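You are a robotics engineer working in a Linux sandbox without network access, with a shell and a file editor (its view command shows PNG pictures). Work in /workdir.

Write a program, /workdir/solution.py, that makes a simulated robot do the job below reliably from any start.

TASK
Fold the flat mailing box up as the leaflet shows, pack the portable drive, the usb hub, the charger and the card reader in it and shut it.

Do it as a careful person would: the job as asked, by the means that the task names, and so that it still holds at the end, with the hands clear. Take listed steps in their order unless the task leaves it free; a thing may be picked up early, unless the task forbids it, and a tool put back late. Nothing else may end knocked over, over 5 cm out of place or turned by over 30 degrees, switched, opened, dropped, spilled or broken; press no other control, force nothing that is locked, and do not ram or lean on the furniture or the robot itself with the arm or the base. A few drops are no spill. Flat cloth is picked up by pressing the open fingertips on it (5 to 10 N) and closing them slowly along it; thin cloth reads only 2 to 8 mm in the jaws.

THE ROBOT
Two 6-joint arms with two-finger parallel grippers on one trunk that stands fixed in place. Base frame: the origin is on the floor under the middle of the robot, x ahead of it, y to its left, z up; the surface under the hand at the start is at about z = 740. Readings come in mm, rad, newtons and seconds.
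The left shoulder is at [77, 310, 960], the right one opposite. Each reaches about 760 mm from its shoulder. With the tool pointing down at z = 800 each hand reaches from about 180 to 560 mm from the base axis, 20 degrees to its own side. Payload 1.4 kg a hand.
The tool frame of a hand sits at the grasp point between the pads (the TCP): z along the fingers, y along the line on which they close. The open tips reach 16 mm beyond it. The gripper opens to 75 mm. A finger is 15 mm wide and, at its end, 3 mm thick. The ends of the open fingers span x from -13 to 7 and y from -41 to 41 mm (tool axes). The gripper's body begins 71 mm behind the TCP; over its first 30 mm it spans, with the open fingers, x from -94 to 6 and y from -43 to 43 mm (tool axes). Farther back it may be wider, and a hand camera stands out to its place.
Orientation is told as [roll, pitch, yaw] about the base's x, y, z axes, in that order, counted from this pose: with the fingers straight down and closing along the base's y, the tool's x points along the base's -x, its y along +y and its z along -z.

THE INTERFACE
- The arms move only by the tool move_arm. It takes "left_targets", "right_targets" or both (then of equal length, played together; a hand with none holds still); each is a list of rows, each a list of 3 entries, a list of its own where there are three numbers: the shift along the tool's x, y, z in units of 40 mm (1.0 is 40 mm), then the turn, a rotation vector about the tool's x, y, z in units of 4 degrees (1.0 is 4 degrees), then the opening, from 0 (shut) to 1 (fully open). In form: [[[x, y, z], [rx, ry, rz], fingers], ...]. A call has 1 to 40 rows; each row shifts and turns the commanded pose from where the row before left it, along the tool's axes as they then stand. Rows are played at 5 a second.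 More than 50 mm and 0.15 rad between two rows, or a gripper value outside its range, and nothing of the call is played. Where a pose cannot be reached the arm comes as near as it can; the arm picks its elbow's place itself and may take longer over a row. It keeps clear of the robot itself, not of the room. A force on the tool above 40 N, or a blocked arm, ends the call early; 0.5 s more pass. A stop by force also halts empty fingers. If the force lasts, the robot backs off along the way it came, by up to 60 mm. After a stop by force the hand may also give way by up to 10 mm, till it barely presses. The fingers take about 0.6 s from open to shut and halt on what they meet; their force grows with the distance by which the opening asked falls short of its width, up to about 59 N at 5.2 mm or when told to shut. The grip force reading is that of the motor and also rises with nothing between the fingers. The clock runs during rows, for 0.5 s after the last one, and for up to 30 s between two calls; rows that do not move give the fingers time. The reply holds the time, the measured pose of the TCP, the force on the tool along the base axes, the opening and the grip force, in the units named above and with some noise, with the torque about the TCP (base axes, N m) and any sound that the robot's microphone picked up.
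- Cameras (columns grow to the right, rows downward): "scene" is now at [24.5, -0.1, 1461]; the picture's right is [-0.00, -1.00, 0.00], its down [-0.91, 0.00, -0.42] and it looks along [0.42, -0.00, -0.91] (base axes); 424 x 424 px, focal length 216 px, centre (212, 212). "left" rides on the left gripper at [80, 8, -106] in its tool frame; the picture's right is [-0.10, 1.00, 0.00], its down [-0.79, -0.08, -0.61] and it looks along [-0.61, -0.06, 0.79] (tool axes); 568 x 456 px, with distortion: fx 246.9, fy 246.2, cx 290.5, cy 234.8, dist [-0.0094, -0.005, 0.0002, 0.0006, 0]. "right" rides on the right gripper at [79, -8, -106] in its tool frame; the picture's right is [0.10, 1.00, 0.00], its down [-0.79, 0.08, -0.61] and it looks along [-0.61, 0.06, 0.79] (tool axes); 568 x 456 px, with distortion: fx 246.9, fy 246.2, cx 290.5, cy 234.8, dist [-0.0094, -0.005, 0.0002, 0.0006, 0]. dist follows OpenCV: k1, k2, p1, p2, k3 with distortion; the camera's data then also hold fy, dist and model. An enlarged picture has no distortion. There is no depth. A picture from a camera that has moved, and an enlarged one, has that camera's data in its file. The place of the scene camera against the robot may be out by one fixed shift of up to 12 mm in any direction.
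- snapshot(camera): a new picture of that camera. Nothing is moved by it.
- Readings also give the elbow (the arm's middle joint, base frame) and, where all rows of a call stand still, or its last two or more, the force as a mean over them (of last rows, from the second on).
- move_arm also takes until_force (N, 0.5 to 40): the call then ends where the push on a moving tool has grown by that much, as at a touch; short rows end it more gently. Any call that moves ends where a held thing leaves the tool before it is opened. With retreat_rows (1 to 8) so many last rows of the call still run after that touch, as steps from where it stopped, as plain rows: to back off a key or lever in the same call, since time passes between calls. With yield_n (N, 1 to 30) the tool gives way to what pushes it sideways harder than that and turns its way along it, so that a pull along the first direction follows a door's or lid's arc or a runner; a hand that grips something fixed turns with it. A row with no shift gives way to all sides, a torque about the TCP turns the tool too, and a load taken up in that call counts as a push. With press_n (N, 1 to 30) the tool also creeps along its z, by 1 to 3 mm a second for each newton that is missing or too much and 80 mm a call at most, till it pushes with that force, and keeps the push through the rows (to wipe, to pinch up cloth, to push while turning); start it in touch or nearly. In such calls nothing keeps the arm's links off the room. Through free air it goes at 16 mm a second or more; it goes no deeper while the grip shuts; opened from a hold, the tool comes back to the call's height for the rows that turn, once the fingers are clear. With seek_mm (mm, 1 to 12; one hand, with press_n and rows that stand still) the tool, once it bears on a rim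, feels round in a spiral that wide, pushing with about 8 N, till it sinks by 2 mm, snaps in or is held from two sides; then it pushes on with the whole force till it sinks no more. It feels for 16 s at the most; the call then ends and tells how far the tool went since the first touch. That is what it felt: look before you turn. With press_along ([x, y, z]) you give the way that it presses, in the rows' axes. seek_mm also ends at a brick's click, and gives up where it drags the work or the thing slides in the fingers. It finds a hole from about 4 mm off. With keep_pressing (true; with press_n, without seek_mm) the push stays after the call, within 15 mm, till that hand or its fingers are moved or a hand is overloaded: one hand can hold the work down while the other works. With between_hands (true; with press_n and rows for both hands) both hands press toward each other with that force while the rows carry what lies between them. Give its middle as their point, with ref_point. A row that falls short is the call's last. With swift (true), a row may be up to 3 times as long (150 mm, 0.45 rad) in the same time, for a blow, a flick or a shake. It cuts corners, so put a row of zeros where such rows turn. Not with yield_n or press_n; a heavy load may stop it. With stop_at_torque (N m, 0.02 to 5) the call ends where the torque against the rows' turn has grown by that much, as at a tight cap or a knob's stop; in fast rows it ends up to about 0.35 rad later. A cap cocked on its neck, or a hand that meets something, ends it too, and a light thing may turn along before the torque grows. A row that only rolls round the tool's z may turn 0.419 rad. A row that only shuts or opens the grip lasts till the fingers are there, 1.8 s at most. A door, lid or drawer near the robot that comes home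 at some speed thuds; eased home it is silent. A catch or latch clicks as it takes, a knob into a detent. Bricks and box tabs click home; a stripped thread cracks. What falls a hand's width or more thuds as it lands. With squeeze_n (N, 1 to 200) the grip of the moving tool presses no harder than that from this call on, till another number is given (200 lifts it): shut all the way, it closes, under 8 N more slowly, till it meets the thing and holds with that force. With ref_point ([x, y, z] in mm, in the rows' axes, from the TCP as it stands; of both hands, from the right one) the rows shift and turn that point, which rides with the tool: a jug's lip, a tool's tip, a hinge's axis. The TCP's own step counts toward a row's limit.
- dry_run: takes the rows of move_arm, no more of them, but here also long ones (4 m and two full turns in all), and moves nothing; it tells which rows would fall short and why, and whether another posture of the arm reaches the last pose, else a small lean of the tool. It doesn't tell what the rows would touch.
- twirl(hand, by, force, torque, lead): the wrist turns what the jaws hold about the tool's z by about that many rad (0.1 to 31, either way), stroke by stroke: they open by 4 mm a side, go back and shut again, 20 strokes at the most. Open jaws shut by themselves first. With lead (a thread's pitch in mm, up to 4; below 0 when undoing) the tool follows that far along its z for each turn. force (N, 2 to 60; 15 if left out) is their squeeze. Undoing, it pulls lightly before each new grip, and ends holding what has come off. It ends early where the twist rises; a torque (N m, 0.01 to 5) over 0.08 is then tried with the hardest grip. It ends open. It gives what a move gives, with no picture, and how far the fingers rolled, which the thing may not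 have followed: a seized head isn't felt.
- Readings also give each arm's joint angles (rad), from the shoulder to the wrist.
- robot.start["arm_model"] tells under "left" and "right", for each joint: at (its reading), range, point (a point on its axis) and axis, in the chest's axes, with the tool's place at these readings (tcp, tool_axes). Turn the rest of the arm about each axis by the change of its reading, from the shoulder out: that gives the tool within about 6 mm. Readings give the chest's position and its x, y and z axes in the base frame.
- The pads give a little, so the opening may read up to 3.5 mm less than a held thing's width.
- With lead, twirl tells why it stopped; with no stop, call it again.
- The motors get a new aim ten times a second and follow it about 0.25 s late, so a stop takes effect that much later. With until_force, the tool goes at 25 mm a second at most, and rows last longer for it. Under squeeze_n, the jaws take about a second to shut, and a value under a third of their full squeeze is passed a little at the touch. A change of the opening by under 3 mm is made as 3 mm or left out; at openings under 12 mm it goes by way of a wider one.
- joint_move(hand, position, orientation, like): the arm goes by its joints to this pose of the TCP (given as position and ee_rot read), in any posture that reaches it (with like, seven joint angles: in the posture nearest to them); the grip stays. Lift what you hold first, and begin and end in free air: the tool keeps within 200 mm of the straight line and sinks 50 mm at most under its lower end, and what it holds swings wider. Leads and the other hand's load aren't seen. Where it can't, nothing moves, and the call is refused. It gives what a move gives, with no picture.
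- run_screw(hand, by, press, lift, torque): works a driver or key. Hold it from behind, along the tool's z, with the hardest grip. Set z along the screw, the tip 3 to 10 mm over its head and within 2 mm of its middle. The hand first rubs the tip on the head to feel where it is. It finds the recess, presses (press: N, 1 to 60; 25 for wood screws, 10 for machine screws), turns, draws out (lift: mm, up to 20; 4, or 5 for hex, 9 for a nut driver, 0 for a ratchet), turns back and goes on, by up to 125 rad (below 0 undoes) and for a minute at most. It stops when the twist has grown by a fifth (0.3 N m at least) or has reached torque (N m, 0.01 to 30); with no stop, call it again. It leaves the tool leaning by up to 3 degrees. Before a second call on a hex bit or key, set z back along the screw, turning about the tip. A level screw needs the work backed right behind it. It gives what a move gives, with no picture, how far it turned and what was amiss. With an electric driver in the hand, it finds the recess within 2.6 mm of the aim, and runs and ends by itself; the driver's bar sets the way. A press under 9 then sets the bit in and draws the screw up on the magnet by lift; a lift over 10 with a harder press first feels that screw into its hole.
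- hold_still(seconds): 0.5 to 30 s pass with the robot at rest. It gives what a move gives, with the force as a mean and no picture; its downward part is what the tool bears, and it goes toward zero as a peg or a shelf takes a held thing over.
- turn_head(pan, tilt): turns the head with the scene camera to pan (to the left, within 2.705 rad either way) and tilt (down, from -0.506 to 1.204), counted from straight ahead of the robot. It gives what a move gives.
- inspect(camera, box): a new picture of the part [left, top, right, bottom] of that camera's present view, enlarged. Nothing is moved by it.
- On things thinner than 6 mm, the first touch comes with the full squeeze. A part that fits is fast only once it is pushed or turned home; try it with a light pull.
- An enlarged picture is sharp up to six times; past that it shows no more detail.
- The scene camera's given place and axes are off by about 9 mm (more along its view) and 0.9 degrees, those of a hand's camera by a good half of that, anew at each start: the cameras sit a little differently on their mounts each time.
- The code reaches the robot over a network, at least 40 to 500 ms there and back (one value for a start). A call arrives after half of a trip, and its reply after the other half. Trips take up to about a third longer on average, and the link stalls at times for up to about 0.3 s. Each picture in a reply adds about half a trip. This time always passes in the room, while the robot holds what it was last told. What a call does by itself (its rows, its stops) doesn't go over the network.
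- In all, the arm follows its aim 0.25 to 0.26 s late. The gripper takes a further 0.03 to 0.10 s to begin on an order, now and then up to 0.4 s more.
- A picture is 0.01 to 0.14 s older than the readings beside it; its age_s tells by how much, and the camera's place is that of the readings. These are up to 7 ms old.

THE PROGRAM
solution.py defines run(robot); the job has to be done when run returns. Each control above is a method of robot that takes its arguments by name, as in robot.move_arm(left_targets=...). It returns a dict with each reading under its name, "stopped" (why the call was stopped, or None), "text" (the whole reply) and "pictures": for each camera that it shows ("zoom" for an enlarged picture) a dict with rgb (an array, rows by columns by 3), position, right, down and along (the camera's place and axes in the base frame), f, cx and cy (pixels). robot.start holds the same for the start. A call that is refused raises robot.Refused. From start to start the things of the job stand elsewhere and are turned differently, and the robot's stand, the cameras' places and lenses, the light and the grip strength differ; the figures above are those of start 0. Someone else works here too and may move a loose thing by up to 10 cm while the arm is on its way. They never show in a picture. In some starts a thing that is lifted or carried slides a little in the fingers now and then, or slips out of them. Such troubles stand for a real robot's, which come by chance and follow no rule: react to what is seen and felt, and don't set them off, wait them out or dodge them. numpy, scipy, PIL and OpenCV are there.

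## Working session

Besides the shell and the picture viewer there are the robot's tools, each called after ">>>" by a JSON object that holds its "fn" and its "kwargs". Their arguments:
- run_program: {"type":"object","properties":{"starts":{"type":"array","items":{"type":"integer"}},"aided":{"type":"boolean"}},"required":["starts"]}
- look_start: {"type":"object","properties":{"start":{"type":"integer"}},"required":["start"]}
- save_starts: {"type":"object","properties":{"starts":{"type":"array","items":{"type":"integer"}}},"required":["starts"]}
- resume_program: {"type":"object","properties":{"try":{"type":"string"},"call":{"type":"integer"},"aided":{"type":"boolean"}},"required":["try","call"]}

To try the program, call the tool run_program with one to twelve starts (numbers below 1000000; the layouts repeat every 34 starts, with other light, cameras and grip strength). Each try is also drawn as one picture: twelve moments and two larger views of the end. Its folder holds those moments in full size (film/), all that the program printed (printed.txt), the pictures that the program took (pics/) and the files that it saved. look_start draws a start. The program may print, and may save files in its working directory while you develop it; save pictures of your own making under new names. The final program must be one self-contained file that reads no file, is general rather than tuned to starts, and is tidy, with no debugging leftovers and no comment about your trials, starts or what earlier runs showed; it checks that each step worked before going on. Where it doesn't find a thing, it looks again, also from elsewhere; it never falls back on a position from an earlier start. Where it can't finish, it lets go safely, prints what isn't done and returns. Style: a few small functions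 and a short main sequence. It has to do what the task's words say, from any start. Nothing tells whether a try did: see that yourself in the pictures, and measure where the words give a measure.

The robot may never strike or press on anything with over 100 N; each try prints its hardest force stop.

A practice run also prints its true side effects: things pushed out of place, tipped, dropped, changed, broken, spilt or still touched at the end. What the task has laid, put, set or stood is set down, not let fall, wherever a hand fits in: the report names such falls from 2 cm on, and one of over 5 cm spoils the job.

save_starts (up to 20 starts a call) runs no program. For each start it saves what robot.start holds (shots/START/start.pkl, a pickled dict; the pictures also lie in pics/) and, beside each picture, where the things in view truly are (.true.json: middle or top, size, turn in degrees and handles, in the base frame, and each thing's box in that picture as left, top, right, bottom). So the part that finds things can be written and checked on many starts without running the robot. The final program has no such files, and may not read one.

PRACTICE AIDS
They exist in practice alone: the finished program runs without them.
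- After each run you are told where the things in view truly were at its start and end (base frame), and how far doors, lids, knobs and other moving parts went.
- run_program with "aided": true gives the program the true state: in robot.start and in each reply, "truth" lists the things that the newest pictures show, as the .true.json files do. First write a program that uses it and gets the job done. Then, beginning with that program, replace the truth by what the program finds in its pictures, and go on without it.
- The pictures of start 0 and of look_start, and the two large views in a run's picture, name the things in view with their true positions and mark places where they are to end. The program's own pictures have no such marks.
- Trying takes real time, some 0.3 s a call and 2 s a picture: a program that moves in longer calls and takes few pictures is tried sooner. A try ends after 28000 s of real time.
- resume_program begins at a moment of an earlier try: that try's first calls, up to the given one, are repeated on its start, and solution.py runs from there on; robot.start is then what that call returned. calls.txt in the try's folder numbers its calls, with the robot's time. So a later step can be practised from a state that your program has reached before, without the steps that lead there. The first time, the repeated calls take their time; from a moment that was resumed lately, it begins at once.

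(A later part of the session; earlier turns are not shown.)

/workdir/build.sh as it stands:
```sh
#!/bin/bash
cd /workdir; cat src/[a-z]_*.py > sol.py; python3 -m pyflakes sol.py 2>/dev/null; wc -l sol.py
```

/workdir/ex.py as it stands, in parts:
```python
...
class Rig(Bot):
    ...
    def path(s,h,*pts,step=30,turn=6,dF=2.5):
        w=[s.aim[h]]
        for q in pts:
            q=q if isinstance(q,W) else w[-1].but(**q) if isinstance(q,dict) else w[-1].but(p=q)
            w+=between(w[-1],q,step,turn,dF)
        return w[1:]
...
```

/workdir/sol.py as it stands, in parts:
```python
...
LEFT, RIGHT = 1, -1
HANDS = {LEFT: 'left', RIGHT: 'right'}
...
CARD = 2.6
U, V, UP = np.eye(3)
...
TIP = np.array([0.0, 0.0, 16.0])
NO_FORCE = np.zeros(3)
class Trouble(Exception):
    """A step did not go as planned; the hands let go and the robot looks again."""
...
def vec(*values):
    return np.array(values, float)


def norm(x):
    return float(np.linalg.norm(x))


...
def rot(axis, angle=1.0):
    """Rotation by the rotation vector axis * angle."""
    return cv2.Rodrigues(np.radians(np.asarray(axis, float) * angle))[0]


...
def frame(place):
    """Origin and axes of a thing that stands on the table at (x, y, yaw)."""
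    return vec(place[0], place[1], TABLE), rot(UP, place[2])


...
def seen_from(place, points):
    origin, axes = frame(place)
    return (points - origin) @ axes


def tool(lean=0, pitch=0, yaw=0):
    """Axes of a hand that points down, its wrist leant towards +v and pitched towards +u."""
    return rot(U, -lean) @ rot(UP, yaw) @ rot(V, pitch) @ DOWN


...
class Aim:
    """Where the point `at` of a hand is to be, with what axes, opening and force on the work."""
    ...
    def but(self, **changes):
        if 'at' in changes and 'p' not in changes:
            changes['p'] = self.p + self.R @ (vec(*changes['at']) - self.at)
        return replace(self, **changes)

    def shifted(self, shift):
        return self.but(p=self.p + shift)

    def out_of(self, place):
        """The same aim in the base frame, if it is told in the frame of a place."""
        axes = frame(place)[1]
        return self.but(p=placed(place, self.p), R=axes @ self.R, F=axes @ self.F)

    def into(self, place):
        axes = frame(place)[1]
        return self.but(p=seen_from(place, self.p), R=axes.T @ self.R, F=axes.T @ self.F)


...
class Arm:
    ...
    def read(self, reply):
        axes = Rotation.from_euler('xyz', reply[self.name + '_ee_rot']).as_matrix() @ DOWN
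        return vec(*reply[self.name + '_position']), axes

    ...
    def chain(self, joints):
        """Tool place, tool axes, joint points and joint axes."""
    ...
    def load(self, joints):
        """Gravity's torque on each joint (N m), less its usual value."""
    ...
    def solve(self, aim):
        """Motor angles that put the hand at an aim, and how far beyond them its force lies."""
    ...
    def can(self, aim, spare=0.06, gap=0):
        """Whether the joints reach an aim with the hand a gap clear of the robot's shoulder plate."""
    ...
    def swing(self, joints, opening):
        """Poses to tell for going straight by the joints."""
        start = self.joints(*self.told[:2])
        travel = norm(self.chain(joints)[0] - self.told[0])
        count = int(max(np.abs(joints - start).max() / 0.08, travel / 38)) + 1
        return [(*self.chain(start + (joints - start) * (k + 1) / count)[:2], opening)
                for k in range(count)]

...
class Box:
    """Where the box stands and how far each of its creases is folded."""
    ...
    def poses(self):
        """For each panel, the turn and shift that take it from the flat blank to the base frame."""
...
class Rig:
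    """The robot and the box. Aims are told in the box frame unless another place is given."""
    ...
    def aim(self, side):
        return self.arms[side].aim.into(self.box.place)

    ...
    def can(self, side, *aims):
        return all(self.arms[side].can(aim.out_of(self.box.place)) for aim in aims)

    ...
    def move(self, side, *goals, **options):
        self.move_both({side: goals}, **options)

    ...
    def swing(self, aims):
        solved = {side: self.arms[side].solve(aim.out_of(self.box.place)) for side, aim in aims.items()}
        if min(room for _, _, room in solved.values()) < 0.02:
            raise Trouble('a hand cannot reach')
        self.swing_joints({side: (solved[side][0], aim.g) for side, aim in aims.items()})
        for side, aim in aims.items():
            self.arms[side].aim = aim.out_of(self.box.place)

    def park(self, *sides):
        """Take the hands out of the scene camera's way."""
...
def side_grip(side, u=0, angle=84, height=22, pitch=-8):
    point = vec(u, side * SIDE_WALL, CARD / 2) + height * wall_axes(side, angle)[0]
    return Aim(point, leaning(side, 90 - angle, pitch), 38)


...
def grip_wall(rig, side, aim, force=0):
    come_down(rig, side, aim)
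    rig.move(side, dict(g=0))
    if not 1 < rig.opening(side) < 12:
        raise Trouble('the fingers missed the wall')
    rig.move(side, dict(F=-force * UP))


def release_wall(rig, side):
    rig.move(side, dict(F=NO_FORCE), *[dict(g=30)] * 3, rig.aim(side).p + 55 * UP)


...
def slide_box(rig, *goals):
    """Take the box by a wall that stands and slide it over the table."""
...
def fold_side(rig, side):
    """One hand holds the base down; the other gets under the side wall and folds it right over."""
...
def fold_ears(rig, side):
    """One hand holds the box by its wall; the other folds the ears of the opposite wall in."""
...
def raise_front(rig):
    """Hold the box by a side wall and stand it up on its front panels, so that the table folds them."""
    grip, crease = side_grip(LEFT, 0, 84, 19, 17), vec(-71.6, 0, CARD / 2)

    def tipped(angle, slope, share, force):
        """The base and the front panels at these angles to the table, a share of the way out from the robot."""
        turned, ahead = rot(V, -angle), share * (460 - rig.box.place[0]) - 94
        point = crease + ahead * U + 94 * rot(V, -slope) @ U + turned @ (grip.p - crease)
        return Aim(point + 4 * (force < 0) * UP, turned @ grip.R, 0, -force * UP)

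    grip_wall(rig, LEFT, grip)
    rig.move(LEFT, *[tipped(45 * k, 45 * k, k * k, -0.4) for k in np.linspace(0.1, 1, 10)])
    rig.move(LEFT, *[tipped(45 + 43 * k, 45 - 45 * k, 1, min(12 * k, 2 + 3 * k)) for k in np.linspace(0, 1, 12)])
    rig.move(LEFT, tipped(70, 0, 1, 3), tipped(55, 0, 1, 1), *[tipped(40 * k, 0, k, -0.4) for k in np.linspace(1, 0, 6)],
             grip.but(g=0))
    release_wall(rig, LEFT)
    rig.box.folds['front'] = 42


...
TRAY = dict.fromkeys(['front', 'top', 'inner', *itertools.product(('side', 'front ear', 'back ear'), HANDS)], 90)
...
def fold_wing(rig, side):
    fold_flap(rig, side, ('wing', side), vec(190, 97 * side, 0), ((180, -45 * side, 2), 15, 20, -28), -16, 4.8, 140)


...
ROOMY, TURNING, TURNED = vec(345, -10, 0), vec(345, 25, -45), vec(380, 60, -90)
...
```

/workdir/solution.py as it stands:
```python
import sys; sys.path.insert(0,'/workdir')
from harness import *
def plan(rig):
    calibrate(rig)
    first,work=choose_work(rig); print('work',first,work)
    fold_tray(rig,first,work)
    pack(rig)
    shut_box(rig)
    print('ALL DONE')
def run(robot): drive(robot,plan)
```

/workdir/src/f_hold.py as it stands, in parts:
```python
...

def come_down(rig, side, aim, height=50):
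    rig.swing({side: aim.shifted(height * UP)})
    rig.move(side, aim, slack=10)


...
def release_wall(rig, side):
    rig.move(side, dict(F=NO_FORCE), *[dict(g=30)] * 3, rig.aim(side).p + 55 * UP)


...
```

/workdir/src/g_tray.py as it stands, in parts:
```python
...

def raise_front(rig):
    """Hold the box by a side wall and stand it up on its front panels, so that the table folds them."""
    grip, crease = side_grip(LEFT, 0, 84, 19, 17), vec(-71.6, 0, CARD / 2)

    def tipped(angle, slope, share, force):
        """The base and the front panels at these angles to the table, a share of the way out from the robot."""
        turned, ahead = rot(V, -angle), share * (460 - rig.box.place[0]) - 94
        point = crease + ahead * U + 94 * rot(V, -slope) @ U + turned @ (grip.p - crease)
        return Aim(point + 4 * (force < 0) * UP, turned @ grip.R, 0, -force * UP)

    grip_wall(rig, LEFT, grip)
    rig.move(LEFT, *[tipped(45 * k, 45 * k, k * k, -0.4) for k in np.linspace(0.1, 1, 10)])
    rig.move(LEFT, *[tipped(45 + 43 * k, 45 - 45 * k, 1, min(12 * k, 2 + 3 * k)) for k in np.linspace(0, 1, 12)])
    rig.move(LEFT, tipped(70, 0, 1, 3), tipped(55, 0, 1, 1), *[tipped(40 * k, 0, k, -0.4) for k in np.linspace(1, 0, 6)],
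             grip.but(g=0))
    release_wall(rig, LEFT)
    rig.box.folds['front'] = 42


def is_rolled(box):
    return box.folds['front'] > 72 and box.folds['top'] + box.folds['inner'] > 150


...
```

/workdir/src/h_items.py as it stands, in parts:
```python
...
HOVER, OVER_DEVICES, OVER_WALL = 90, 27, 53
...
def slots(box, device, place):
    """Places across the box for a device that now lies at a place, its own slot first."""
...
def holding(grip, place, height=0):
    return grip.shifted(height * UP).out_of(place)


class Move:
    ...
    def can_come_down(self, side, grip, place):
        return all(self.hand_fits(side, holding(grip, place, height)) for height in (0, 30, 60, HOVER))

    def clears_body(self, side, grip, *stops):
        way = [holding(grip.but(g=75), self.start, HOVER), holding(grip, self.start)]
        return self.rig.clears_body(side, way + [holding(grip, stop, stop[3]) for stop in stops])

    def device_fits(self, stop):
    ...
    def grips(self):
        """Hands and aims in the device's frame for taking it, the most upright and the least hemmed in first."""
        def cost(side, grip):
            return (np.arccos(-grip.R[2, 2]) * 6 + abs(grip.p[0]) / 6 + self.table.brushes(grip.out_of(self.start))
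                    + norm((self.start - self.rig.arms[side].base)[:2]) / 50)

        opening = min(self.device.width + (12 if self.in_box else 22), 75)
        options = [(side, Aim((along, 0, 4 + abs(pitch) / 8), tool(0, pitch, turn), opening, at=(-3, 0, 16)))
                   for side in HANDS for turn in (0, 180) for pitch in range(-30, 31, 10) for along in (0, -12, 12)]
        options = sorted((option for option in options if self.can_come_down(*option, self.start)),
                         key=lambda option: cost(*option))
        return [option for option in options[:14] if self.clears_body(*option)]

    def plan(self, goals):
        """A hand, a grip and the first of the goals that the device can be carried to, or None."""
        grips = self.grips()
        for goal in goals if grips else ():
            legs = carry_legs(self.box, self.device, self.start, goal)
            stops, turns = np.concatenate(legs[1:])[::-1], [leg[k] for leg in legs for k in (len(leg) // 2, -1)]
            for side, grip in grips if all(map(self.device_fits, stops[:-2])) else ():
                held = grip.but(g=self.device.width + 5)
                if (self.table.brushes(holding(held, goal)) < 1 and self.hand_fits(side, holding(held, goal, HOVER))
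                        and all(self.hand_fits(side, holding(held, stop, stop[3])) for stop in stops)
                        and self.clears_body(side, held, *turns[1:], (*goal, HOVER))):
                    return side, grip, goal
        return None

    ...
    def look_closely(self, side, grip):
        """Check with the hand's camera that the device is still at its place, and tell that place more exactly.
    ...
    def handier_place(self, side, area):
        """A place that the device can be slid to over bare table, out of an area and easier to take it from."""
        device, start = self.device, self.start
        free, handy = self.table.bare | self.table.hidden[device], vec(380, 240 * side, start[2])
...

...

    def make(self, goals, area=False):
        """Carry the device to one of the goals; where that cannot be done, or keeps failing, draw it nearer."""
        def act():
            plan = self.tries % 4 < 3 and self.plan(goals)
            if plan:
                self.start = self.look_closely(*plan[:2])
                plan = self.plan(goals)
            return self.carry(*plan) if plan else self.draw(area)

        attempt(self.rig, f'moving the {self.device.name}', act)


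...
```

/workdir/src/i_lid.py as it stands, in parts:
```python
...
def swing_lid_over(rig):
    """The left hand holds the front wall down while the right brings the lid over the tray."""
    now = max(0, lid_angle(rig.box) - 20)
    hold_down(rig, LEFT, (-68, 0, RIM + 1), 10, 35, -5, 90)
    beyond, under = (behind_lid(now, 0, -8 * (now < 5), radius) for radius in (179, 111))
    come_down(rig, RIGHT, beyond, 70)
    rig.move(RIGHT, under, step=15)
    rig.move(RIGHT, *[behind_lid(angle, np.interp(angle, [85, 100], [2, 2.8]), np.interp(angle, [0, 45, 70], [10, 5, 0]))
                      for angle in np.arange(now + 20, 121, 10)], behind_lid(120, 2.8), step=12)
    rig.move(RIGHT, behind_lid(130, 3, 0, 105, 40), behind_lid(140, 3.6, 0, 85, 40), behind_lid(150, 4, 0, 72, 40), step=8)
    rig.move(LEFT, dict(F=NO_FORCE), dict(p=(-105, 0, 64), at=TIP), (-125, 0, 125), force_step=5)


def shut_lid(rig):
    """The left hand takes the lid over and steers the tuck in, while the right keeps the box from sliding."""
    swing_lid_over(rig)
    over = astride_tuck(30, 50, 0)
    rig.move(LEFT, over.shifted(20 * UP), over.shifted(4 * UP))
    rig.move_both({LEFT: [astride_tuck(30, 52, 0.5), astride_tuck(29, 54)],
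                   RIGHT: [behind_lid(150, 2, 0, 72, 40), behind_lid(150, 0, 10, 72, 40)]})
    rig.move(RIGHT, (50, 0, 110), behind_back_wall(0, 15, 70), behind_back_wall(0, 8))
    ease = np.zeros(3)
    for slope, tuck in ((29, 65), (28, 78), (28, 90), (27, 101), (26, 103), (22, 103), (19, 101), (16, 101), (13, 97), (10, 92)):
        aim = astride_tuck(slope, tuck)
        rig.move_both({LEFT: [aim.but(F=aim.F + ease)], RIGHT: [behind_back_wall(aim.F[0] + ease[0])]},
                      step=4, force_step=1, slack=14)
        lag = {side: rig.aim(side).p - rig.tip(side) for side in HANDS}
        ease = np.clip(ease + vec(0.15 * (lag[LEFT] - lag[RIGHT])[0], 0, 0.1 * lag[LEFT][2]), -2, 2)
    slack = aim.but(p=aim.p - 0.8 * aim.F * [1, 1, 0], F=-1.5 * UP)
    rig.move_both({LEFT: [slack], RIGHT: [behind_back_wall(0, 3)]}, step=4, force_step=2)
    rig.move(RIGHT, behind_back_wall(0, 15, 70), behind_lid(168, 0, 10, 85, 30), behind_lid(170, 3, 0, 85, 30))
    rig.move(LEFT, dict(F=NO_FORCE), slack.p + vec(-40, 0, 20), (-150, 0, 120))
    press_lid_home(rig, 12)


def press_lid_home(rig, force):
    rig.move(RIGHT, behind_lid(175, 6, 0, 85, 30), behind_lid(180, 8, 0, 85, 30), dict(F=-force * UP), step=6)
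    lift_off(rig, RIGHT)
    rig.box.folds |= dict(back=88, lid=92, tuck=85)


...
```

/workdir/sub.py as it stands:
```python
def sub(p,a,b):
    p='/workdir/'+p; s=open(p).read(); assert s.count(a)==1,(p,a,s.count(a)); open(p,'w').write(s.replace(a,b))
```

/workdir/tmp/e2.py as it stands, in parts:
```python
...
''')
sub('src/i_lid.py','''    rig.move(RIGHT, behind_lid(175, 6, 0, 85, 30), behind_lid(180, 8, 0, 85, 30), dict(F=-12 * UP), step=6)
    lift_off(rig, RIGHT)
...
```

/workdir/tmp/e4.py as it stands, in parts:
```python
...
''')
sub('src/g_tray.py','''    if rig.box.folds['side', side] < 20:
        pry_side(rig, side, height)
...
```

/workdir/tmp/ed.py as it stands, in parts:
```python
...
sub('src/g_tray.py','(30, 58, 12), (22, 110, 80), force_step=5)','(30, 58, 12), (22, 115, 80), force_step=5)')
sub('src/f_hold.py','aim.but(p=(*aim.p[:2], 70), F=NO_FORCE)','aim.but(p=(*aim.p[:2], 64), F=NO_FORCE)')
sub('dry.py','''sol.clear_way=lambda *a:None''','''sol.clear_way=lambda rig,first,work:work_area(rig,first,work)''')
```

```bash
cd /workdir && cat dry.py fake.py; cat src/a_base.py | sed -n '1,139p'
```

```text
"""offline: run the steps with ideal arms and no vision; prints reach trouble and small gaps"""
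from harness import *
import harness,fake2,json
def quiet(rig,*u): rig.park()
Rig.look=quiet; DRY.append(1); sol.clear_way=lambda rig,first,work:work_area(rig,first,work)
class F(fake2.Fake):
    def move_arm(s,**k):
        r=super().move_arm(**k)
        for h in('left','right'):
            if r[h+'_opening']<0.1 and any(f.function in('grip_wall','squeeze_double_wall','roll_front') for f in inspect.stack(0)): r[h+'_opening']=3
        r['text']='heard: click, click' if k.get('squeeze_n')==12 else 't:'; return r
Rig.tip=lambda rig,side: rig.aim(side).p
def make(place,cal=0):
    rig=begin(F(0)); rig.box=Box(place); return rig
if __name__=='__main__':
    VERBOSE[0]=0
    if sys.argv[1]=='first':
      for n in range(20):
        t=[t for t in json.load(open(f'shots/{n}/pics/000_scene.true.json'))['things'] if t['name']=='flat mailing box'][0]
        rig=make(vec(*t['centre'][:2],t['yaw']+90)); rig.park()
        first=min(HANDS,key=lambda side:norm(placed(rig.box.place,147*side*V)-rig.arms[side].base)); print('--',n,rig.box.place,first)
        try:
            fold_side(rig,first); rig.park(); p=rig.box.place
            for y in (-50,25): rig.box.place=p; slide_box(rig,vec(np.clip(p[0],351,372),y,0)); rig.park()
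        except Trouble as e: print('TROUBLE',e,[(f.name,f.lineno) for f in traceback.extract_tb(e.__traceback__)][1:4])
    else:
      for a in sys.argv[1:]:
        w=vec(*eval(a)); rig=make(w); print('--',w); rig.park()
        try: fold_tray(rig,RIGHT,w); shut_box(rig)
        except GiveUp as e: print('GIVEUP',e)
"""offline stand-in for the robot: checks that every aim of solution.py can be reached"""
import sys,pickle,runpy,numpy as np
from lib import *
class Fake:
    class Refused(Exception): pass
    def __init__(s):
        s.start=pickle.load(open('shots/0/start.pkl','rb')); s.r=dict(s.start); s.P={h:list(readpose(s.r,h)) for h in ('left','right')}; s.t=0
    def move_arm(s,**k):
        r=dict(s.r); r['text']='t:'; r['stopped']=None
        for h in s.P:
            for d,w,g in k.get(h+'_targets',[]):
                p,R=s.P[h]; assert np.linalg.norm(d)*40<=50 and np.radians(np.linalg.norm(w)*4)<=0.15,(d,w)
                s.P[h]=[p+R@A(*d)*40,R@rotv(np.radians(A(*w)*4))]; r[h+'_opening']=75*g
            r[h+'_position']=s.P[h][0]; r[h+'_ee_rot']=Rot.from_matrix(s.P[h][1]@R0).as_euler('xyz')
        import coll; print('%.0f'%coll.gap(ik('left',*s.P['left'])[0],ik('right',*s.P['right'])[0]),end=' ')
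        s.t+=0.8+0.2*max(len(v) for n,v in k.items() if n.endswith('targets')); s.r=r; return r
    def __getattr__(s,n): return lambda **k:dict(s.r,pictures=dict(s.start['pictures'],zoom=s.start['pictures']['scene']))
import ex; ex.Rig.say=lambda *a:0; ex.Rig.save=lambda *a:0
import steps; steps.resync=lambda *a:0
tip=ex.Rig.tip
ex.Rig.tip=lambda s,h,at=None:(s.aim[h].p,s.aim[h].R) if at is None else tip(s,h,at)
f=Fake(); runpy.run_path('solution.py')['run'](f); print('ok',f.t)
"""Fold the flat mailing box as the leaflet shows, pack the four devices in it and shut it.

Lengths are in mm, forces in N and angles in degrees (joint angles in rad). The box frame has its
origin on the table under the middle of the base panel, u towards the lid, v to the left and z up.
A hand, and the side of the box that it works on, is named by the sign of v.
"""
import itertools
from contextlib import suppress
from dataclasses import dataclass, field, replace
from functools import cached_property, lru_cache

import cv2
import numpy as np
from scipy.ndimage import convolve1d, map_coordinates, maximum_filter1d, minimum_filter1d
from scipy.optimize import least_squares
from scipy.spatial import cKDTree
from scipy.spatial.transform import Rotation

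LEFT, RIGHT = 1, -1
HANDS = {LEFT: 'left', RIGHT: 'right'}
TABLE = 740.0
CARD = 2.6
U, V, UP = np.eye(3)
DOWN = np.diag([-1.0, 1.0, -1.0])
TIP = np.array([0.0, 0.0, 16.0])
NO_FORCE = np.zeros(3)


class Trouble(Exception):
    """A step did not go as planned; the hands let go and the robot looks again."""


class GiveUp(Exception):
    """A step cannot be done; the message names it."""


# ------------------------------------------------------------------------------------ geometry

def vec(*values):
    return np.array(values, float)


def norm(x):
    return float(np.linalg.norm(x))


def cos_sin(angle):
    return np.cos(np.radians(angle)), np.sin(np.radians(angle))


def rot(axis, angle=1.0):
    """Rotation by the rotation vector axis * angle."""
    return cv2.Rodrigues(np.radians(np.asarray(axis, float) * angle))[0]


def turn_between(first, second):
    """Rotation vector from one set of axes to another, told in the first."""
    return np.degrees(Rotation.from_matrix(first.T @ second).as_rotvec())


def frame(place):
    """Origin and axes of a thing that stands on the table at (x, y, yaw)."""
    return vec(place[0], place[1], TABLE), rot(UP, place[2])


def placed(place, points):
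    origin, axes = frame(place)
    return origin + np.asarray(points, float) @ axes.T


def seen_from(place, points):
    origin, axes = frame(place)
    return (points - origin) @ axes


def tool(lean=0, pitch=0, yaw=0):
    """Axes of a hand that points down, its wrist leant towards +v and pitched towards +u."""
    return rot(U, -lean) @ rot(UP, yaw) @ rot(V, pitch) @ DOWN


def climb(score, start, steps, halvings):
    """Maximise a score one number at a time, with steps that shrink."""
    best, top = np.array(start, float), score(start)
    for scale in 0.5 ** np.arange(halvings + 1):
        for _ in range(8):
            before = top
            for step in np.r_[np.diag(steps), -np.diag(steps)] * scale:
                while (value := score(best + step)) > top:
                    best, top = best + step, value
            if top == before:
                break
    return best, top


@dataclass
class Aim:
    """Where the point `at` of a hand is to be, with what axes, opening and force on the work."""
    p: np.ndarray
    R: np.ndarray
    g: float = 0.0
    F: np.ndarray = field(default_factory=NO_FORCE.copy)
    at: np.ndarray = field(default_factory=TIP.copy)

    def __post_init__(self):
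        self.p, self.F, self.at = vec(*self.p), vec(*self.F), vec(*self.at)

    def but(self, **changes):
        if 'at' in changes and 'p' not in changes:
            changes['p'] = self.p + self.R @ (vec(*changes['at']) - self.at)
        return replace(self, **changes)

    def shifted(self, shift):
        return self.but(p=self.p + shift)

    def out_of(self, place):
        """The same aim in the base frame, if it is told in the frame of a place."""
        axes = frame(place)[1]
        return self.but(p=placed(place, self.p), R=axes @ self.R, F=axes @ self.F)

    def into(self, place):
        axes = frame(place)[1]
        return self.but(p=seen_from(place, self.p), R=axes.T @ self.R, F=axes.T @ self.F)


def interpolate(start, goals, step=30, turn=6, force_step=2.5):
    """Aims in small steps through goals; a goal is an aim, a dict of changes or a point."""
    way = [start]
    for goal in goals:
        if not isinstance(goal, Aim):
            goal = way[-1].but(**goal) if isinstance(goal, dict) else way[-1].but(p=goal)
        last = way[-1].but(at=goal.at)
        shift, spin, more = goal.p - last.p, turn_between(last.R, goal.R), goal.F - last.F
        size = max(norm(shift) / step, norm(spin) / turn, norm(more) / force_step)
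        count = max(1, int(np.ceil(size - 1e-6)))
        way += [goal.but(p=last.p + shift * k, R=last.R @ rot(spin, k), F=last.F + more * k)
                for k in np.arange(1, count + 1) / count]
    return way[1:]
```

```bash
cd /workdir && cat fake2.py; cat > reach.py <<'EOF'
"""offline: which steps cannot be reached, over the calibrations met so far"""
import sys,pickle,glob,inspect,traceback; sys.path.insert(0,'/workdir')
import numpy as np, sol, fake2
from sol import *
np.set_printoptions(precision=0,suppress=True,linewidth=200)
CAL={}
for f in sorted(glob.glob('runs/*/rigs.pkl')):
    if int(f.split('/')[1][:3])<85: continue
    try: S=pickle.load(open(f,'rb'))
    except Exception: continue
    if S: CAL[f.split('/')[1].split('_')[1]]=S[sorted(S)[-1]]['arms']
class R:
    class Refused(Exception): pass
    start=pickle.load(open('shots/0/start.pkl','rb'))
    def dry_run(s,**k): return dict(text='')
def play(rig,poses,**o):
    for side,own in poses.items(): rig.arms[side].told=own[-1]
    if o.get('squeeze_n')==12: rig.clicks=2
Rig.play=play; Rig.tip=lambda rig,side: rig.aim(side).p; Rig.opening=lambda rig,side:3
def make(cal,place,folds={}):
    rig=Rig(R()); rig.box=Box(place,folds)
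    for s in HANDS: rig.arms[s].errors=CAL[cal][s].errors
    rig.park(); return rig
SIDES={('side',1):82,('side',-1):82}; EARS={(e,s):85 for e in('front ear','back ear') for s in HANDS}
OUT={(e,s):-27 for e in('front ear','back ear') for s in HANDS}
TRAYS={'sideL':(lambda r:fold_side(r,1),{}),'sideR':(lambda r:fold_side(r,-1),{}),'earsL':(lambda r:fold_ears(r,1),SIDES|OUT),'earsR':(lambda r:fold_ears(r,-1),SIDES|OUT),
 'front':(raise_front,SIDES|EARS),'roll':(roll_front,SIDES|EARS|dict(front=45)),'back':(raise_back,TRAY),'toRoomy':(lambda r:slide_box(r,ROOMY),TRAY)}
LIDS={'lay':(lay_lid_back,TRAY|dict(back=38)),'wingL':(lambda r:fold_wing(r,1),TRAY),'wingR':(lambda r:fold_wing(r,-1),TRAY),'turn':(lambda r:slide_box(r,TURNING,TURNED),TRAY)}
ENDS={'tuck':(fold_tuck,TRAY),'shut':(shut_lid,TRAY|dict(back=5))}
def test(steps,places,rng,only=None,size=(6,6,2.5)):
    for w in places:
        bad={}
        for cal in CAL:
            for n,(act,folds) in steps.items():
                if only and n not in only: continue
                try: act(make(cal,vec(*w)+rng.uniform(-1,1,3)*size,folds))
                except Trouble as e: bad.setdefault((n,[f'{f.name}:{f.lineno}' for f in traceback.extract_tb(e.__traceback__)][1:4][-2]),[]).append(cal[5:])
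        print(vec(*w),{k:','.join(v) for k,v in bad.items()},flush=True)
if __name__=='__main__':
    print(list(CAL)); rng=np.random.default_rng(0); only=sys.argv[1:]
    test(TRAYS,[(351,-100,0),(351,25,0),(371,-75,0),(391,-50,0),(391,25,0)],rng,only)
    test(LIDS,[ROOMY],rng,only); test(ENDS,[TURNED],rng,only)
EOF
time python3 reach.py
```

```text
"""offline stand-in for the robot (ideal arms, still pictures)"""
import sys,pickle,runpy,os,numpy as np,cv2
sys.path.insert(0,'/workdir')
from sol import *
class Fake:
    class Refused(Exception): pass
    def __init__(s,n=0):
        s.start=pickle.load(open(f'/workdir/shots/{n}/start.pkl','rb')); s.r={k:v for k,v in s.start.items() if k not in('pictures','truth')}; s.r.update(text='t:',stopped=None)
        s.P={h:[vec(*s.r[h+'_position']),Rotation.from_euler('xyz',s.r[h+'_ee_rot']).as_matrix()@DOWN] for h in('left','right')}
    def move_arm(s,**k):
        r=dict(s.r); n=0
        for h in s.P:
            rows=k.get(h+'_targets',[]); assert len(rows)<=40 and (not rows or n in(0,len(rows))); n=max(n,len(rows))
            for d,w,g in rows:
                p,R=s.P[h]; assert norm(d)*40<=50 and np.radians(norm(w)*4)<=0.15 and 0<=g<=1,(d,w)
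                s.P[h]=[p+R@vec(*d)*40,R@rot(w,4)]; r[h+'_opening']=75*g
            r[h+'_position']=s.P[h][0].tolist(); r[h+'_ee_rot']=Rotation.from_matrix(s.P[h][1]@DOWN).as_euler('xyz').tolist()
        r['t']+=0.8+0.2*n; s.r=r; return r
    def joint_move(s,hand,position,orientation,like): return s.r
    def hold_still(s,seconds): s.r=dict(s.r,t=s.r['t']+seconds); return s.r
    def turn_head(s,pan,tilt): return s.r
    def snapshot(s,camera): return dict(pictures=s.start['pictures'])
    def inspect(s,camera,box):
        p=dict(s.start['pictures'][camera]); k=424/(box[2]-box[0]); assert min(box)>=0 and max(box)<=424
        p.update(rgb=cv2.resize(p['rgb'][box[1]:box[3],box[0]:box[2]],(424,424),interpolation=cv2.INTER_CUBIC),f=p['f']*k,cx=(p['cx']-box[0])*k,cy=(p['cy']-box[1])*k)
        return dict(pictures={'zoom':p})
if __name__=='__main__':
    os.chdir('/workdir/tmp'); runpy.run_path('/workdir/solution.py')['run'](Fake(int(sys.argv[1]) if len(sys.argv)>1 else 0))
['start3', 'start2', 'start5', 'start7', 'start1', 'start10', 'start12', 'start14', 'start9', 'start13']
[ 351. -100.    0.] {}
[351.  25.   0.] {('front', 'move:693'): '5'}
[371. -75.   0.] {}
[391. -50.   0.] {('front', 'grip_wall:1023'): '13'}
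[391.  25.   0.] {('front', 'move:693'): '5'}
[345. -10.   0.] {}
[380.  60. -90.] {}
real	1m30.464s
user	1m30.124s
sys	0m0.208s
```

```bash
cd /workdir && python3 - <<'EOF'
from sub import sub
sub('src/g_tray.py','''    grip, crease = side_grip(LEFT, 0, 84, 19, 17), vec(-71.6, 0, CARD / 2)

    def tipped(angle, slope, share, force):
''','''    crease = vec(-71.6, 0, CARD / 2)

    def tipped(grip, angle, slope, share, force):
''')
sub('src/g_tray.py','''    grip_wall(rig, LEFT, grip)
    rig.move(LEFT, *[tipped(45 * k, 45 * k, k * k, -0.4) for k in np.linspace(0.1, 1, 10)])
    rig.move(LEFT, *[tipped(45 + 43 * k, 45 - 45 * k, 1, min(12 * k, 2 + 3 * k)) for k in np.linspace(0, 1, 12)])
    rig.move(LEFT, tipped(70, 0, 1, 3), tipped(55, 0, 1, 1), *[tipped(40 * k, 0, k, -0.4) for k in np.linspace(1, 0, 6)],
             grip.but(g=0))
    release_wall(rig, LEFT)
    rig.box.folds['front'] = 42
''','''    def legs(grip):
        return ([tipped(grip, 45 * k, 45 * k, k * k, -0.4) for k in np.linspace(0.1, 1, 10)],
                [tipped(grip, 45 + 43 * k, 45 - 45 * k, 1, min(12 * k, 2 + 3 * k)) for k in np.linspace(0, 1, 12)],
                [tipped(grip, 70, 0, 1, 3), tipped(grip, 55, 0, 1, 1),
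                 *[tipped(grip, 40 * k, 0, k, -0.4) for k in np.linspace(1, 0, 6)], grip.but(g=0)])

    for side in HANDS:
        grip = side_grip(side, 0, 84, 19, 17)
        if rig.can(side, grip.shifted(55 * UP), *itertools.chain(*legs(grip))):
            grip_wall(rig, side, grip)
            for leg in legs(grip):
                rig.move(side, *leg)
            release_wall(rig, side)
            rig.box.folds['front'] = 42
            return
    raise Trouble('no hand can tip the box')
''')
EOF
./build.sh; cat > tmp/t9.py <<'EOF'
import sys; sys.path.insert(0,'/workdir')
from reach import *
import sol
np.set_printoptions(precision=2,suppress=True,linewidth=200)
crease = vec(-71.6, 0, CARD / 2)
for w in [(x,y,0) for x in (351,371,391) for y in (-100,-75,-50,-25,0,25) if x-y<=451]:
  s=f'{w}'
  for side in HANDS:
    M=[]
    for cal in CAL:
        rig=make(cal,w); grip=side_grip(side,0,84,19,17)
        def tipped(angle, slope, share, force):
            turned, ahead = rot(V, -angle), share * (460 - rig.box.place[0]) - 94
            point = crease + ahead * U + 94 * rot(V, -slope) @ U + turned @ (grip.p - crease)
            return Aim(point + 4 * (force < 0) * UP, turned @ grip.R, 0, -force * UP)
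        A=[grip.shifted(55*UP),tipped(45,45,1,0),tipped(88,0,1,5),tipped(70,0,1,3)]
        M.append([rig.arms[side].solve(a.out_of(vec(*w)))[2] for a in A]+[rig.can(side,*A)])
    M=np.array(M); s+=f'  {HANDS[side]} {M[:,:4].min(0)} ok{M[:,4].mean():.1f}'
  print(s)
EOF
python3 tmp/t9.py
```

```text
1825 sol.py
(351, -100, 0)  left [0.05 0.86 0.54 0.77] ok0.9  right [ 0.25  0.84 -0.28  0.24] ok0.1
(351, -75, 0)  left [0.12 0.9  0.45 0.68] ok1.0  right [ 0.24  0.87 -0.15  0.28] ok0.2
(351, -50, 0)  left [0.16 0.94 0.36 0.59] ok1.0  right [ 0.23  0.91 -0.03  0.33] ok0.6
(351, -25, 0)  left [0.2  0.97 0.27 0.51] ok1.0  right [0.21 0.96 0.09 0.4 ] ok1.0
(351, 0, 0)  left [0.23 0.98 0.18 0.43] ok1.0  right [0.19 0.97 0.2  0.47] ok1.0
(351, 25, 0)  left [0.25 0.92 0.06 0.37] ok1.0  right [0.16 0.94 0.3  0.54] ok1.0
(371, -75, 0)  left [0.01 0.9  0.45 0.68] ok0.9  right [ 0.17  0.87 -0.15  0.28] ok0.2
(371, -50, 0)  left [0.07 0.94 0.36 0.59] ok1.0  right [ 0.16  0.91 -0.03  0.33] ok0.6
(371, -25, 0)  left [0.12 0.97 0.27 0.51] ok1.0  right [0.14 0.96 0.09 0.4 ] ok1.0
(371, 0, 0)  left [0.15 0.98 0.18 0.43] ok1.0  right [0.11 0.97 0.2  0.47] ok1.0
(371, 25, 0)  left [0.17 0.92 0.06 0.37] ok1.0  right [0.07 0.94 0.3  0.54] ok1.0
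(391, -50, 0)  left [-0.06  0.94  0.36  0.59] ok0.8  right [ 0.07  0.91 -0.03  0.33] ok0.6
(391, -25, 0)  left [0.01 0.97 0.27 0.51] ok0.9  right [0.04 0.96 0.09 0.4 ] ok0.9
(391, 0, 0)  left [0.06 0.98 0.18 0.43] ok0.9  right [0.   0.97 0.2  0.47] ok0.9
(391, 25, 0)  left [0.09 0.92 0.06 0.37] ok1.0  right [-0.06  0.94  0.3   0.54] ok0.8
```

```bash
cd /workdir && python3 - <<'EOF'
from sub import sub
import re
s=open('src/g_tray.py').read()
a=s.index('def raise_front'); b=s.index('def is_rolled')
s=s[:a]+'''def raise_front(rig):
    """Hold the box by a side wall and stand it up on its front panels, so that the table folds them."""
    grip, crease = side_grip(LEFT, 0, 84, 19, 17), vec(-71.6, 0, CARD / 2)
    to_room = vec(460 - rig.box.place[0], np.clip(-5 - rig.box.place[1], -35, 0), 0)

    def tipped(angle, slope, share, force):
        """The base and the front panels at these angles to the table, a share of the way to where there is room."""
        turned = rot(V, -angle)
        point = crease + share * to_room + 94 * (rot(V, -slope) @ U - U) + turned @ (grip.p - crease)
        return Aim(point + 4 * (force < 0) * UP, turned @ grip.R, 0, -force * UP)

    grip_wall(rig, LEFT, grip)
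    rig.move(LEFT, *[tipped(45 * k, 45 * k, k * k, -0.4) for k in np.linspace(0.1, 1, 10)])
    rig.move(LEFT, *[tipped(45 + 43 * k, 45 - 45 * k, 1, min(12 * k, 2 + 3 * k)) for k in np.linspace(0, 1, 12)])
    rig.move(LEFT, tipped(70, 0, 1, 3), tipped(55, 0, 1, 1),
             *[tipped(40 * k, 0, k, -0.4) for k in np.linspace(1, 0, 6)], grip.but(g=0))
    release_wall(rig, LEFT)
    rig.box.folds['front'] = 42


'''+s[b:]
open('src/g_tray.py','w').write(s)
sub('src/f_hold.py','''def come_down(rig, side, aim, height=50):
    rig.swing({side: aim.shifted(height * UP)})
''','''def raised(rig, side, aim, height):
    """An aim lifted by a height; where the wrist does not bend so far, the fingers tilt away from the robot."""
    above, across = aim.shifted(height * UP), rot(UP, -rig.box.place[2]) @ V
    tilted = (above.but(R=rot(across, -tilt) @ aim.R) for tilt in (0, 4, 8, 12))
    return next((option for option in tilted if rig.can(side, option)), above)


def come_down(rig, side, aim, height=50):
    rig.swing({side: raised(rig, side, aim, height)})
''')
sub('src/f_hold.py','''    rig.move(side, dict(F=NO_FORCE), *[dict(g=30)] * 3, rig.aim(side).p + 55 * UP)
''','''    loose = rig.aim(side).but(g=30, F=NO_FORCE)
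    rig.move(side, dict(F=NO_FORCE), *[loose] * 3, raised(rig, side, loose, 55))
''')
# beliefs while shutting
sub('src/i_lid.py','''    rig.move(LEFT, dict(F=NO_FORCE), dict(p=(-105, 0, 64), at=TIP), (-125, 0, 125), force_step=5)
''','''    rig.box.folds |= dict(back=88, lid=62)
    rig.move(LEFT, dict(F=NO_FORCE), dict(p=(-105, 0, 64), at=TIP), (-125, 0, 125), force_step=5)
''')
sub('src/i_lid.py','''    slack = aim.but(p=aim.p - 0.8''','''    rig.box.folds |= dict(lid=80, tuck=85)
    slack = aim.but(p=aim.p - 0.8''')
sub('src/i_lid.py','''    rig.box.folds |= dict(back=88, lid=92, tuck=85)
''','''    rig.box.folds |= dict(back=88, lid=92)
''')
EOF
./build.sh; python3 reach.py front; sed -n '/def draw/,/no hand reaches/p' src/h_items.py | head -5
```

```text
1827 sol.py
['start3', 'start2', 'start5', 'start7', 'start1', 'start10', 'start12', 'start14', 'start9', 'start13']
[ 351. -100.    0.] {}
[351.  25.   0.] {}
[371. -75.   0.] {}
[391. -50.   0.] {}
[391.  25.   0.] {}
[345. -10.   0.] {}
[380.  60. -90.] {}
    def draw(self, area):
        """Press on the device and slide it: in the box to its slot, else to a handier place."""
        rig, device, start = self.rig, self.device, self.start
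        side = LEFT if start[1] > self.box.place[1] else RIGHT
        goal = vec(*slots(self.box, device, start)[0][:2], start[2]) if self.in_box else self.handier_place(side, area)
```

```bash
cd /workdir && python3 - <<'EOF'
from sub import sub
s=open('src/h_items.py').read()
a=s.index('    def draw(self, area):'); b=s.index('    def make(self, goals')
s=s[:a]+'''    def ways_to_draw(self, goal, sides):
        """Yield hands, with their aims in the device's frame for touching it and for pulling it to a goal."""
        start, pitches = self.start, (0, -15, 15, -30, 30, -40, -46)
        way = seen_from(start, frame(goal)[0])
        for side, pitch, turn in itertools.product(sides, pitches, (0, 45, -45, 90, -90)):
            x, y, _ = start - self.rig.arms[side].base
            axes = tool(0, pitch, np.degrees(np.arctan2(y, x)) - start[2] + turn)
            touch = Aim((0, 0, self.device.height), axes, at=(np.clip(-pitch, -7, 7), 0, 16))
            pull = touch.but(F=np.interp(np.hypot(x, y), [560, 640], [8, 6.3]) * (0.54 * way / max(norm(way), 1) - UP))
            aims = [holding(aim, place) for aim, place in ((touch, start), (pull, start), (pull, goal), (touch, goal))]
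            if (self.can_come_down(side, touch, start) and self.can_come_down(side, touch, goal)
                    and self.rig.arms[side].can(aims[1], 0.03) and self.clears_body(side, *aims)):
                yield side, touch, pull

    def draw(self, area):
        """Press on the device and slide it: in the box to its slot, else to a handier place."""
        rig, device, start = self.rig, self.device, self.start
        side = LEFT if start[1] > self.box.place[1] else RIGHT
        goal = vec(*slots(self.box, device, start)[0][:2], start[2]) if self.in_box else self.handier_place(side, area)
        ways = list(itertools.islice(self.ways_to_draw(goal, (side, -side)), self.tries // 2 + 1))
        if not ways:
            raise Trouble('no hand reaches it')
        side, touch, pull = ways[-1]
        self.look_closely(side, touch)
        first, last = holding(touch, start).into(self.box.place), holding(pull, goal).into(self.box.place)
        rig.move(side, *[first.shifted(height * UP) for height in (60, 40, 20, 10)])
        rig.move(side, first, dict(F=last.F * UP), step=5)
        rig.move(side, dict(F=last.F), last, step=10, slack=50)
        rig.move(side, dict(F=-3 * UP), dict(F=NO_FORCE), last.p + HOVER * UP)

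'''+s[b:]
open('src/h_items.py','w').write(s)
sub('src/h_items.py','''    def clears_body(self, side, grip, *stops):
        way = [holding(grip.but(g=75), self.start, HOVER), holding(grip, self.start)]
        return self.rig.clears_body(side, way + [holding(grip, stop, stop[3]) for stop in stops])
''','''    def clears_body(self, side, first, *aims):
        """Whether a hand keeps off the robot's body as it comes down to the first aim and goes on to the others."""
        return self.rig.clears_body(side, [first.but(g=75).shifted(HOVER * UP), first.shifted(45 * UP), first, *aims])
''')
sub('src/h_items.py','''        return [option for option in options[:14] if self.clears_body(*option)]
''','''        return [(side, grip) for side, grip in options[:14] if self.clears_body(side, holding(grip, self.start))]
''')
sub('src/h_items.py','''                        and self.clears_body(side, held, *turns[1:], (*goal, HOVER))):
''','''                        and self.clears_body(side, *[holding(held, stop, stop[3]) for stop in turns])):
''')
sub('src/h_items.py','''            stops, turns = np.concatenate(legs[1:])[::-1], [leg[k] for leg in legs for k in (len(leg) // 2, -1)]
''','''            stops = np.concatenate(legs[1:])[::-1]
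            turns = [leg[k] for leg in legs for k in (0, len(leg) // 2)] + [stops[0], (*goal, HOVER)]
''')
EOF
./build.sh; grep -n "LOOK" runs/100_start10/trace.txt | sed -n '14,24p' | cut -c1-100; grep -n LOOK runs/100_start14/trace.txt | tail -6 | cut -c1-100;  grep -n LOOK runs/100_start13/trace.txt | tail -5 | cut -c1-100
```

```text
1836 sol.py
141:481 t517 LOOK q0.83 [ 350.5 -102.2    0.6] true-[ 2.5 -0.8 -0.6] LFE=80(nan) LBE=91(nan) LS=76(n
162:519 t592 LOOK q0.75 [ 350.  -102.5    0.7] true-[ 3.  -0.5 -0.7] RFE=80(79) RBE=88(92) RS=78(77)
170:529 t614 LOOK q0.77 [ 349.8 -102.5    0.7] true-[ 3.2  0.5 -0.7] FW=42(nan) 0.2s
221:586 t698 LOOK q0.86 [ 349.  -100.2    1.4] true-[ 2.  -1.8 -0.4] FW=88(89) 0.2s
237:630 t734 LOOK q0.75 [346.5 -98.5   0.4] true-[ 1.5 -0.5 -0.4] BW=33(nan) L=0(nan) 0.6s
254:653 t762 LOOK q0.73 [347.  -98.5   0.4] true-[ 2.  -0.5 -0.4]  0.1s
266:700 t792 LOOK q0.74 [347.  -98.2   0.4] true-[ 2.  -0.8 -0.4]  0.1s
277:747 t814 LOOK q0.74 [347.  -98.2   0.4] true-[ 2.  -0.8 -0.4]  0.1s
288:794 t835 LOOK q0.74 [347.  -98.2   0.4] true-[ 2.  -0.8 -0.4]  0.1s
306:834 t865 LOOK q0.74 [346.5 -98.2   0.2] true-[ 1.5 -0.8 -0.2]  0.1s
323:856 t892 LOOK q0.74 [346.5 -98.2   0.2] true-[ 1.5 -0.8 -0.2]  0.2s
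401:655 t1059 LOOK q0.80 [379.2  61.8 -88.7] true-[ 1.8 -1.8 -1.3]  0.2s
414:671 t1090 LOOK q0.82 [379.2  60.5 -88.8] true-[ 1.8 -1.5 -1.2] LF=58(50) BW=4(nan) 0.3s
441:701 t1144 LOOK q0.49 [349.8  95.8  -0.3] true-[ 31.2 -27.8 -89.7] BW=92(nan) L=9(nan) 1.6s
442:702 t1144 LOOK q0.39 [350.   92.2  -0. ] true-[ 31.  -24.2 -90. ] BW=91(nan) L=10(nan) 0.8s
443:703 t1144 LOOK q0.47 [348.8  39.8  -0.3] true-[ 32.2  28.2 -89.7] BW=92(nan) L=8(nan) 0.6s
444:704 t1144 LOOK q0.32 [349.8  42.    0.5] true-[ 31.2  26.  -90.5] BW=92(nan) L=9(nan) 0.7s
126:304 t560 LOOK q0.71 [388.5 -56.2   0.9] true-[ 2.5 -0.8  0.1] RFE=82(79) RBE=88(93) RS=80(79) 0.
128:308 t564 LOOK q0.70 [388.8 -56.5   1. ] true-[ 2.2 -0.5  0. ] FW=-4(nan) 0.2s
130:312 t568 LOOK q0.70 [388.8 -56.5   1. ] true-[ 2.2 -0.5  0. ] FW=-4(nan) 0.1s
132:316 t573 LOOK q0.70 [388.8 -56.5   1. ] true-[ 2.2 -0.5  0. ] FW=-4(nan) 0.1s
134:320 t577 LOOK q0.70 [388.8 -56.5   1. ] true-[ 2.2 -0.5  0. ] FW=-4(nan) 0.1s
```

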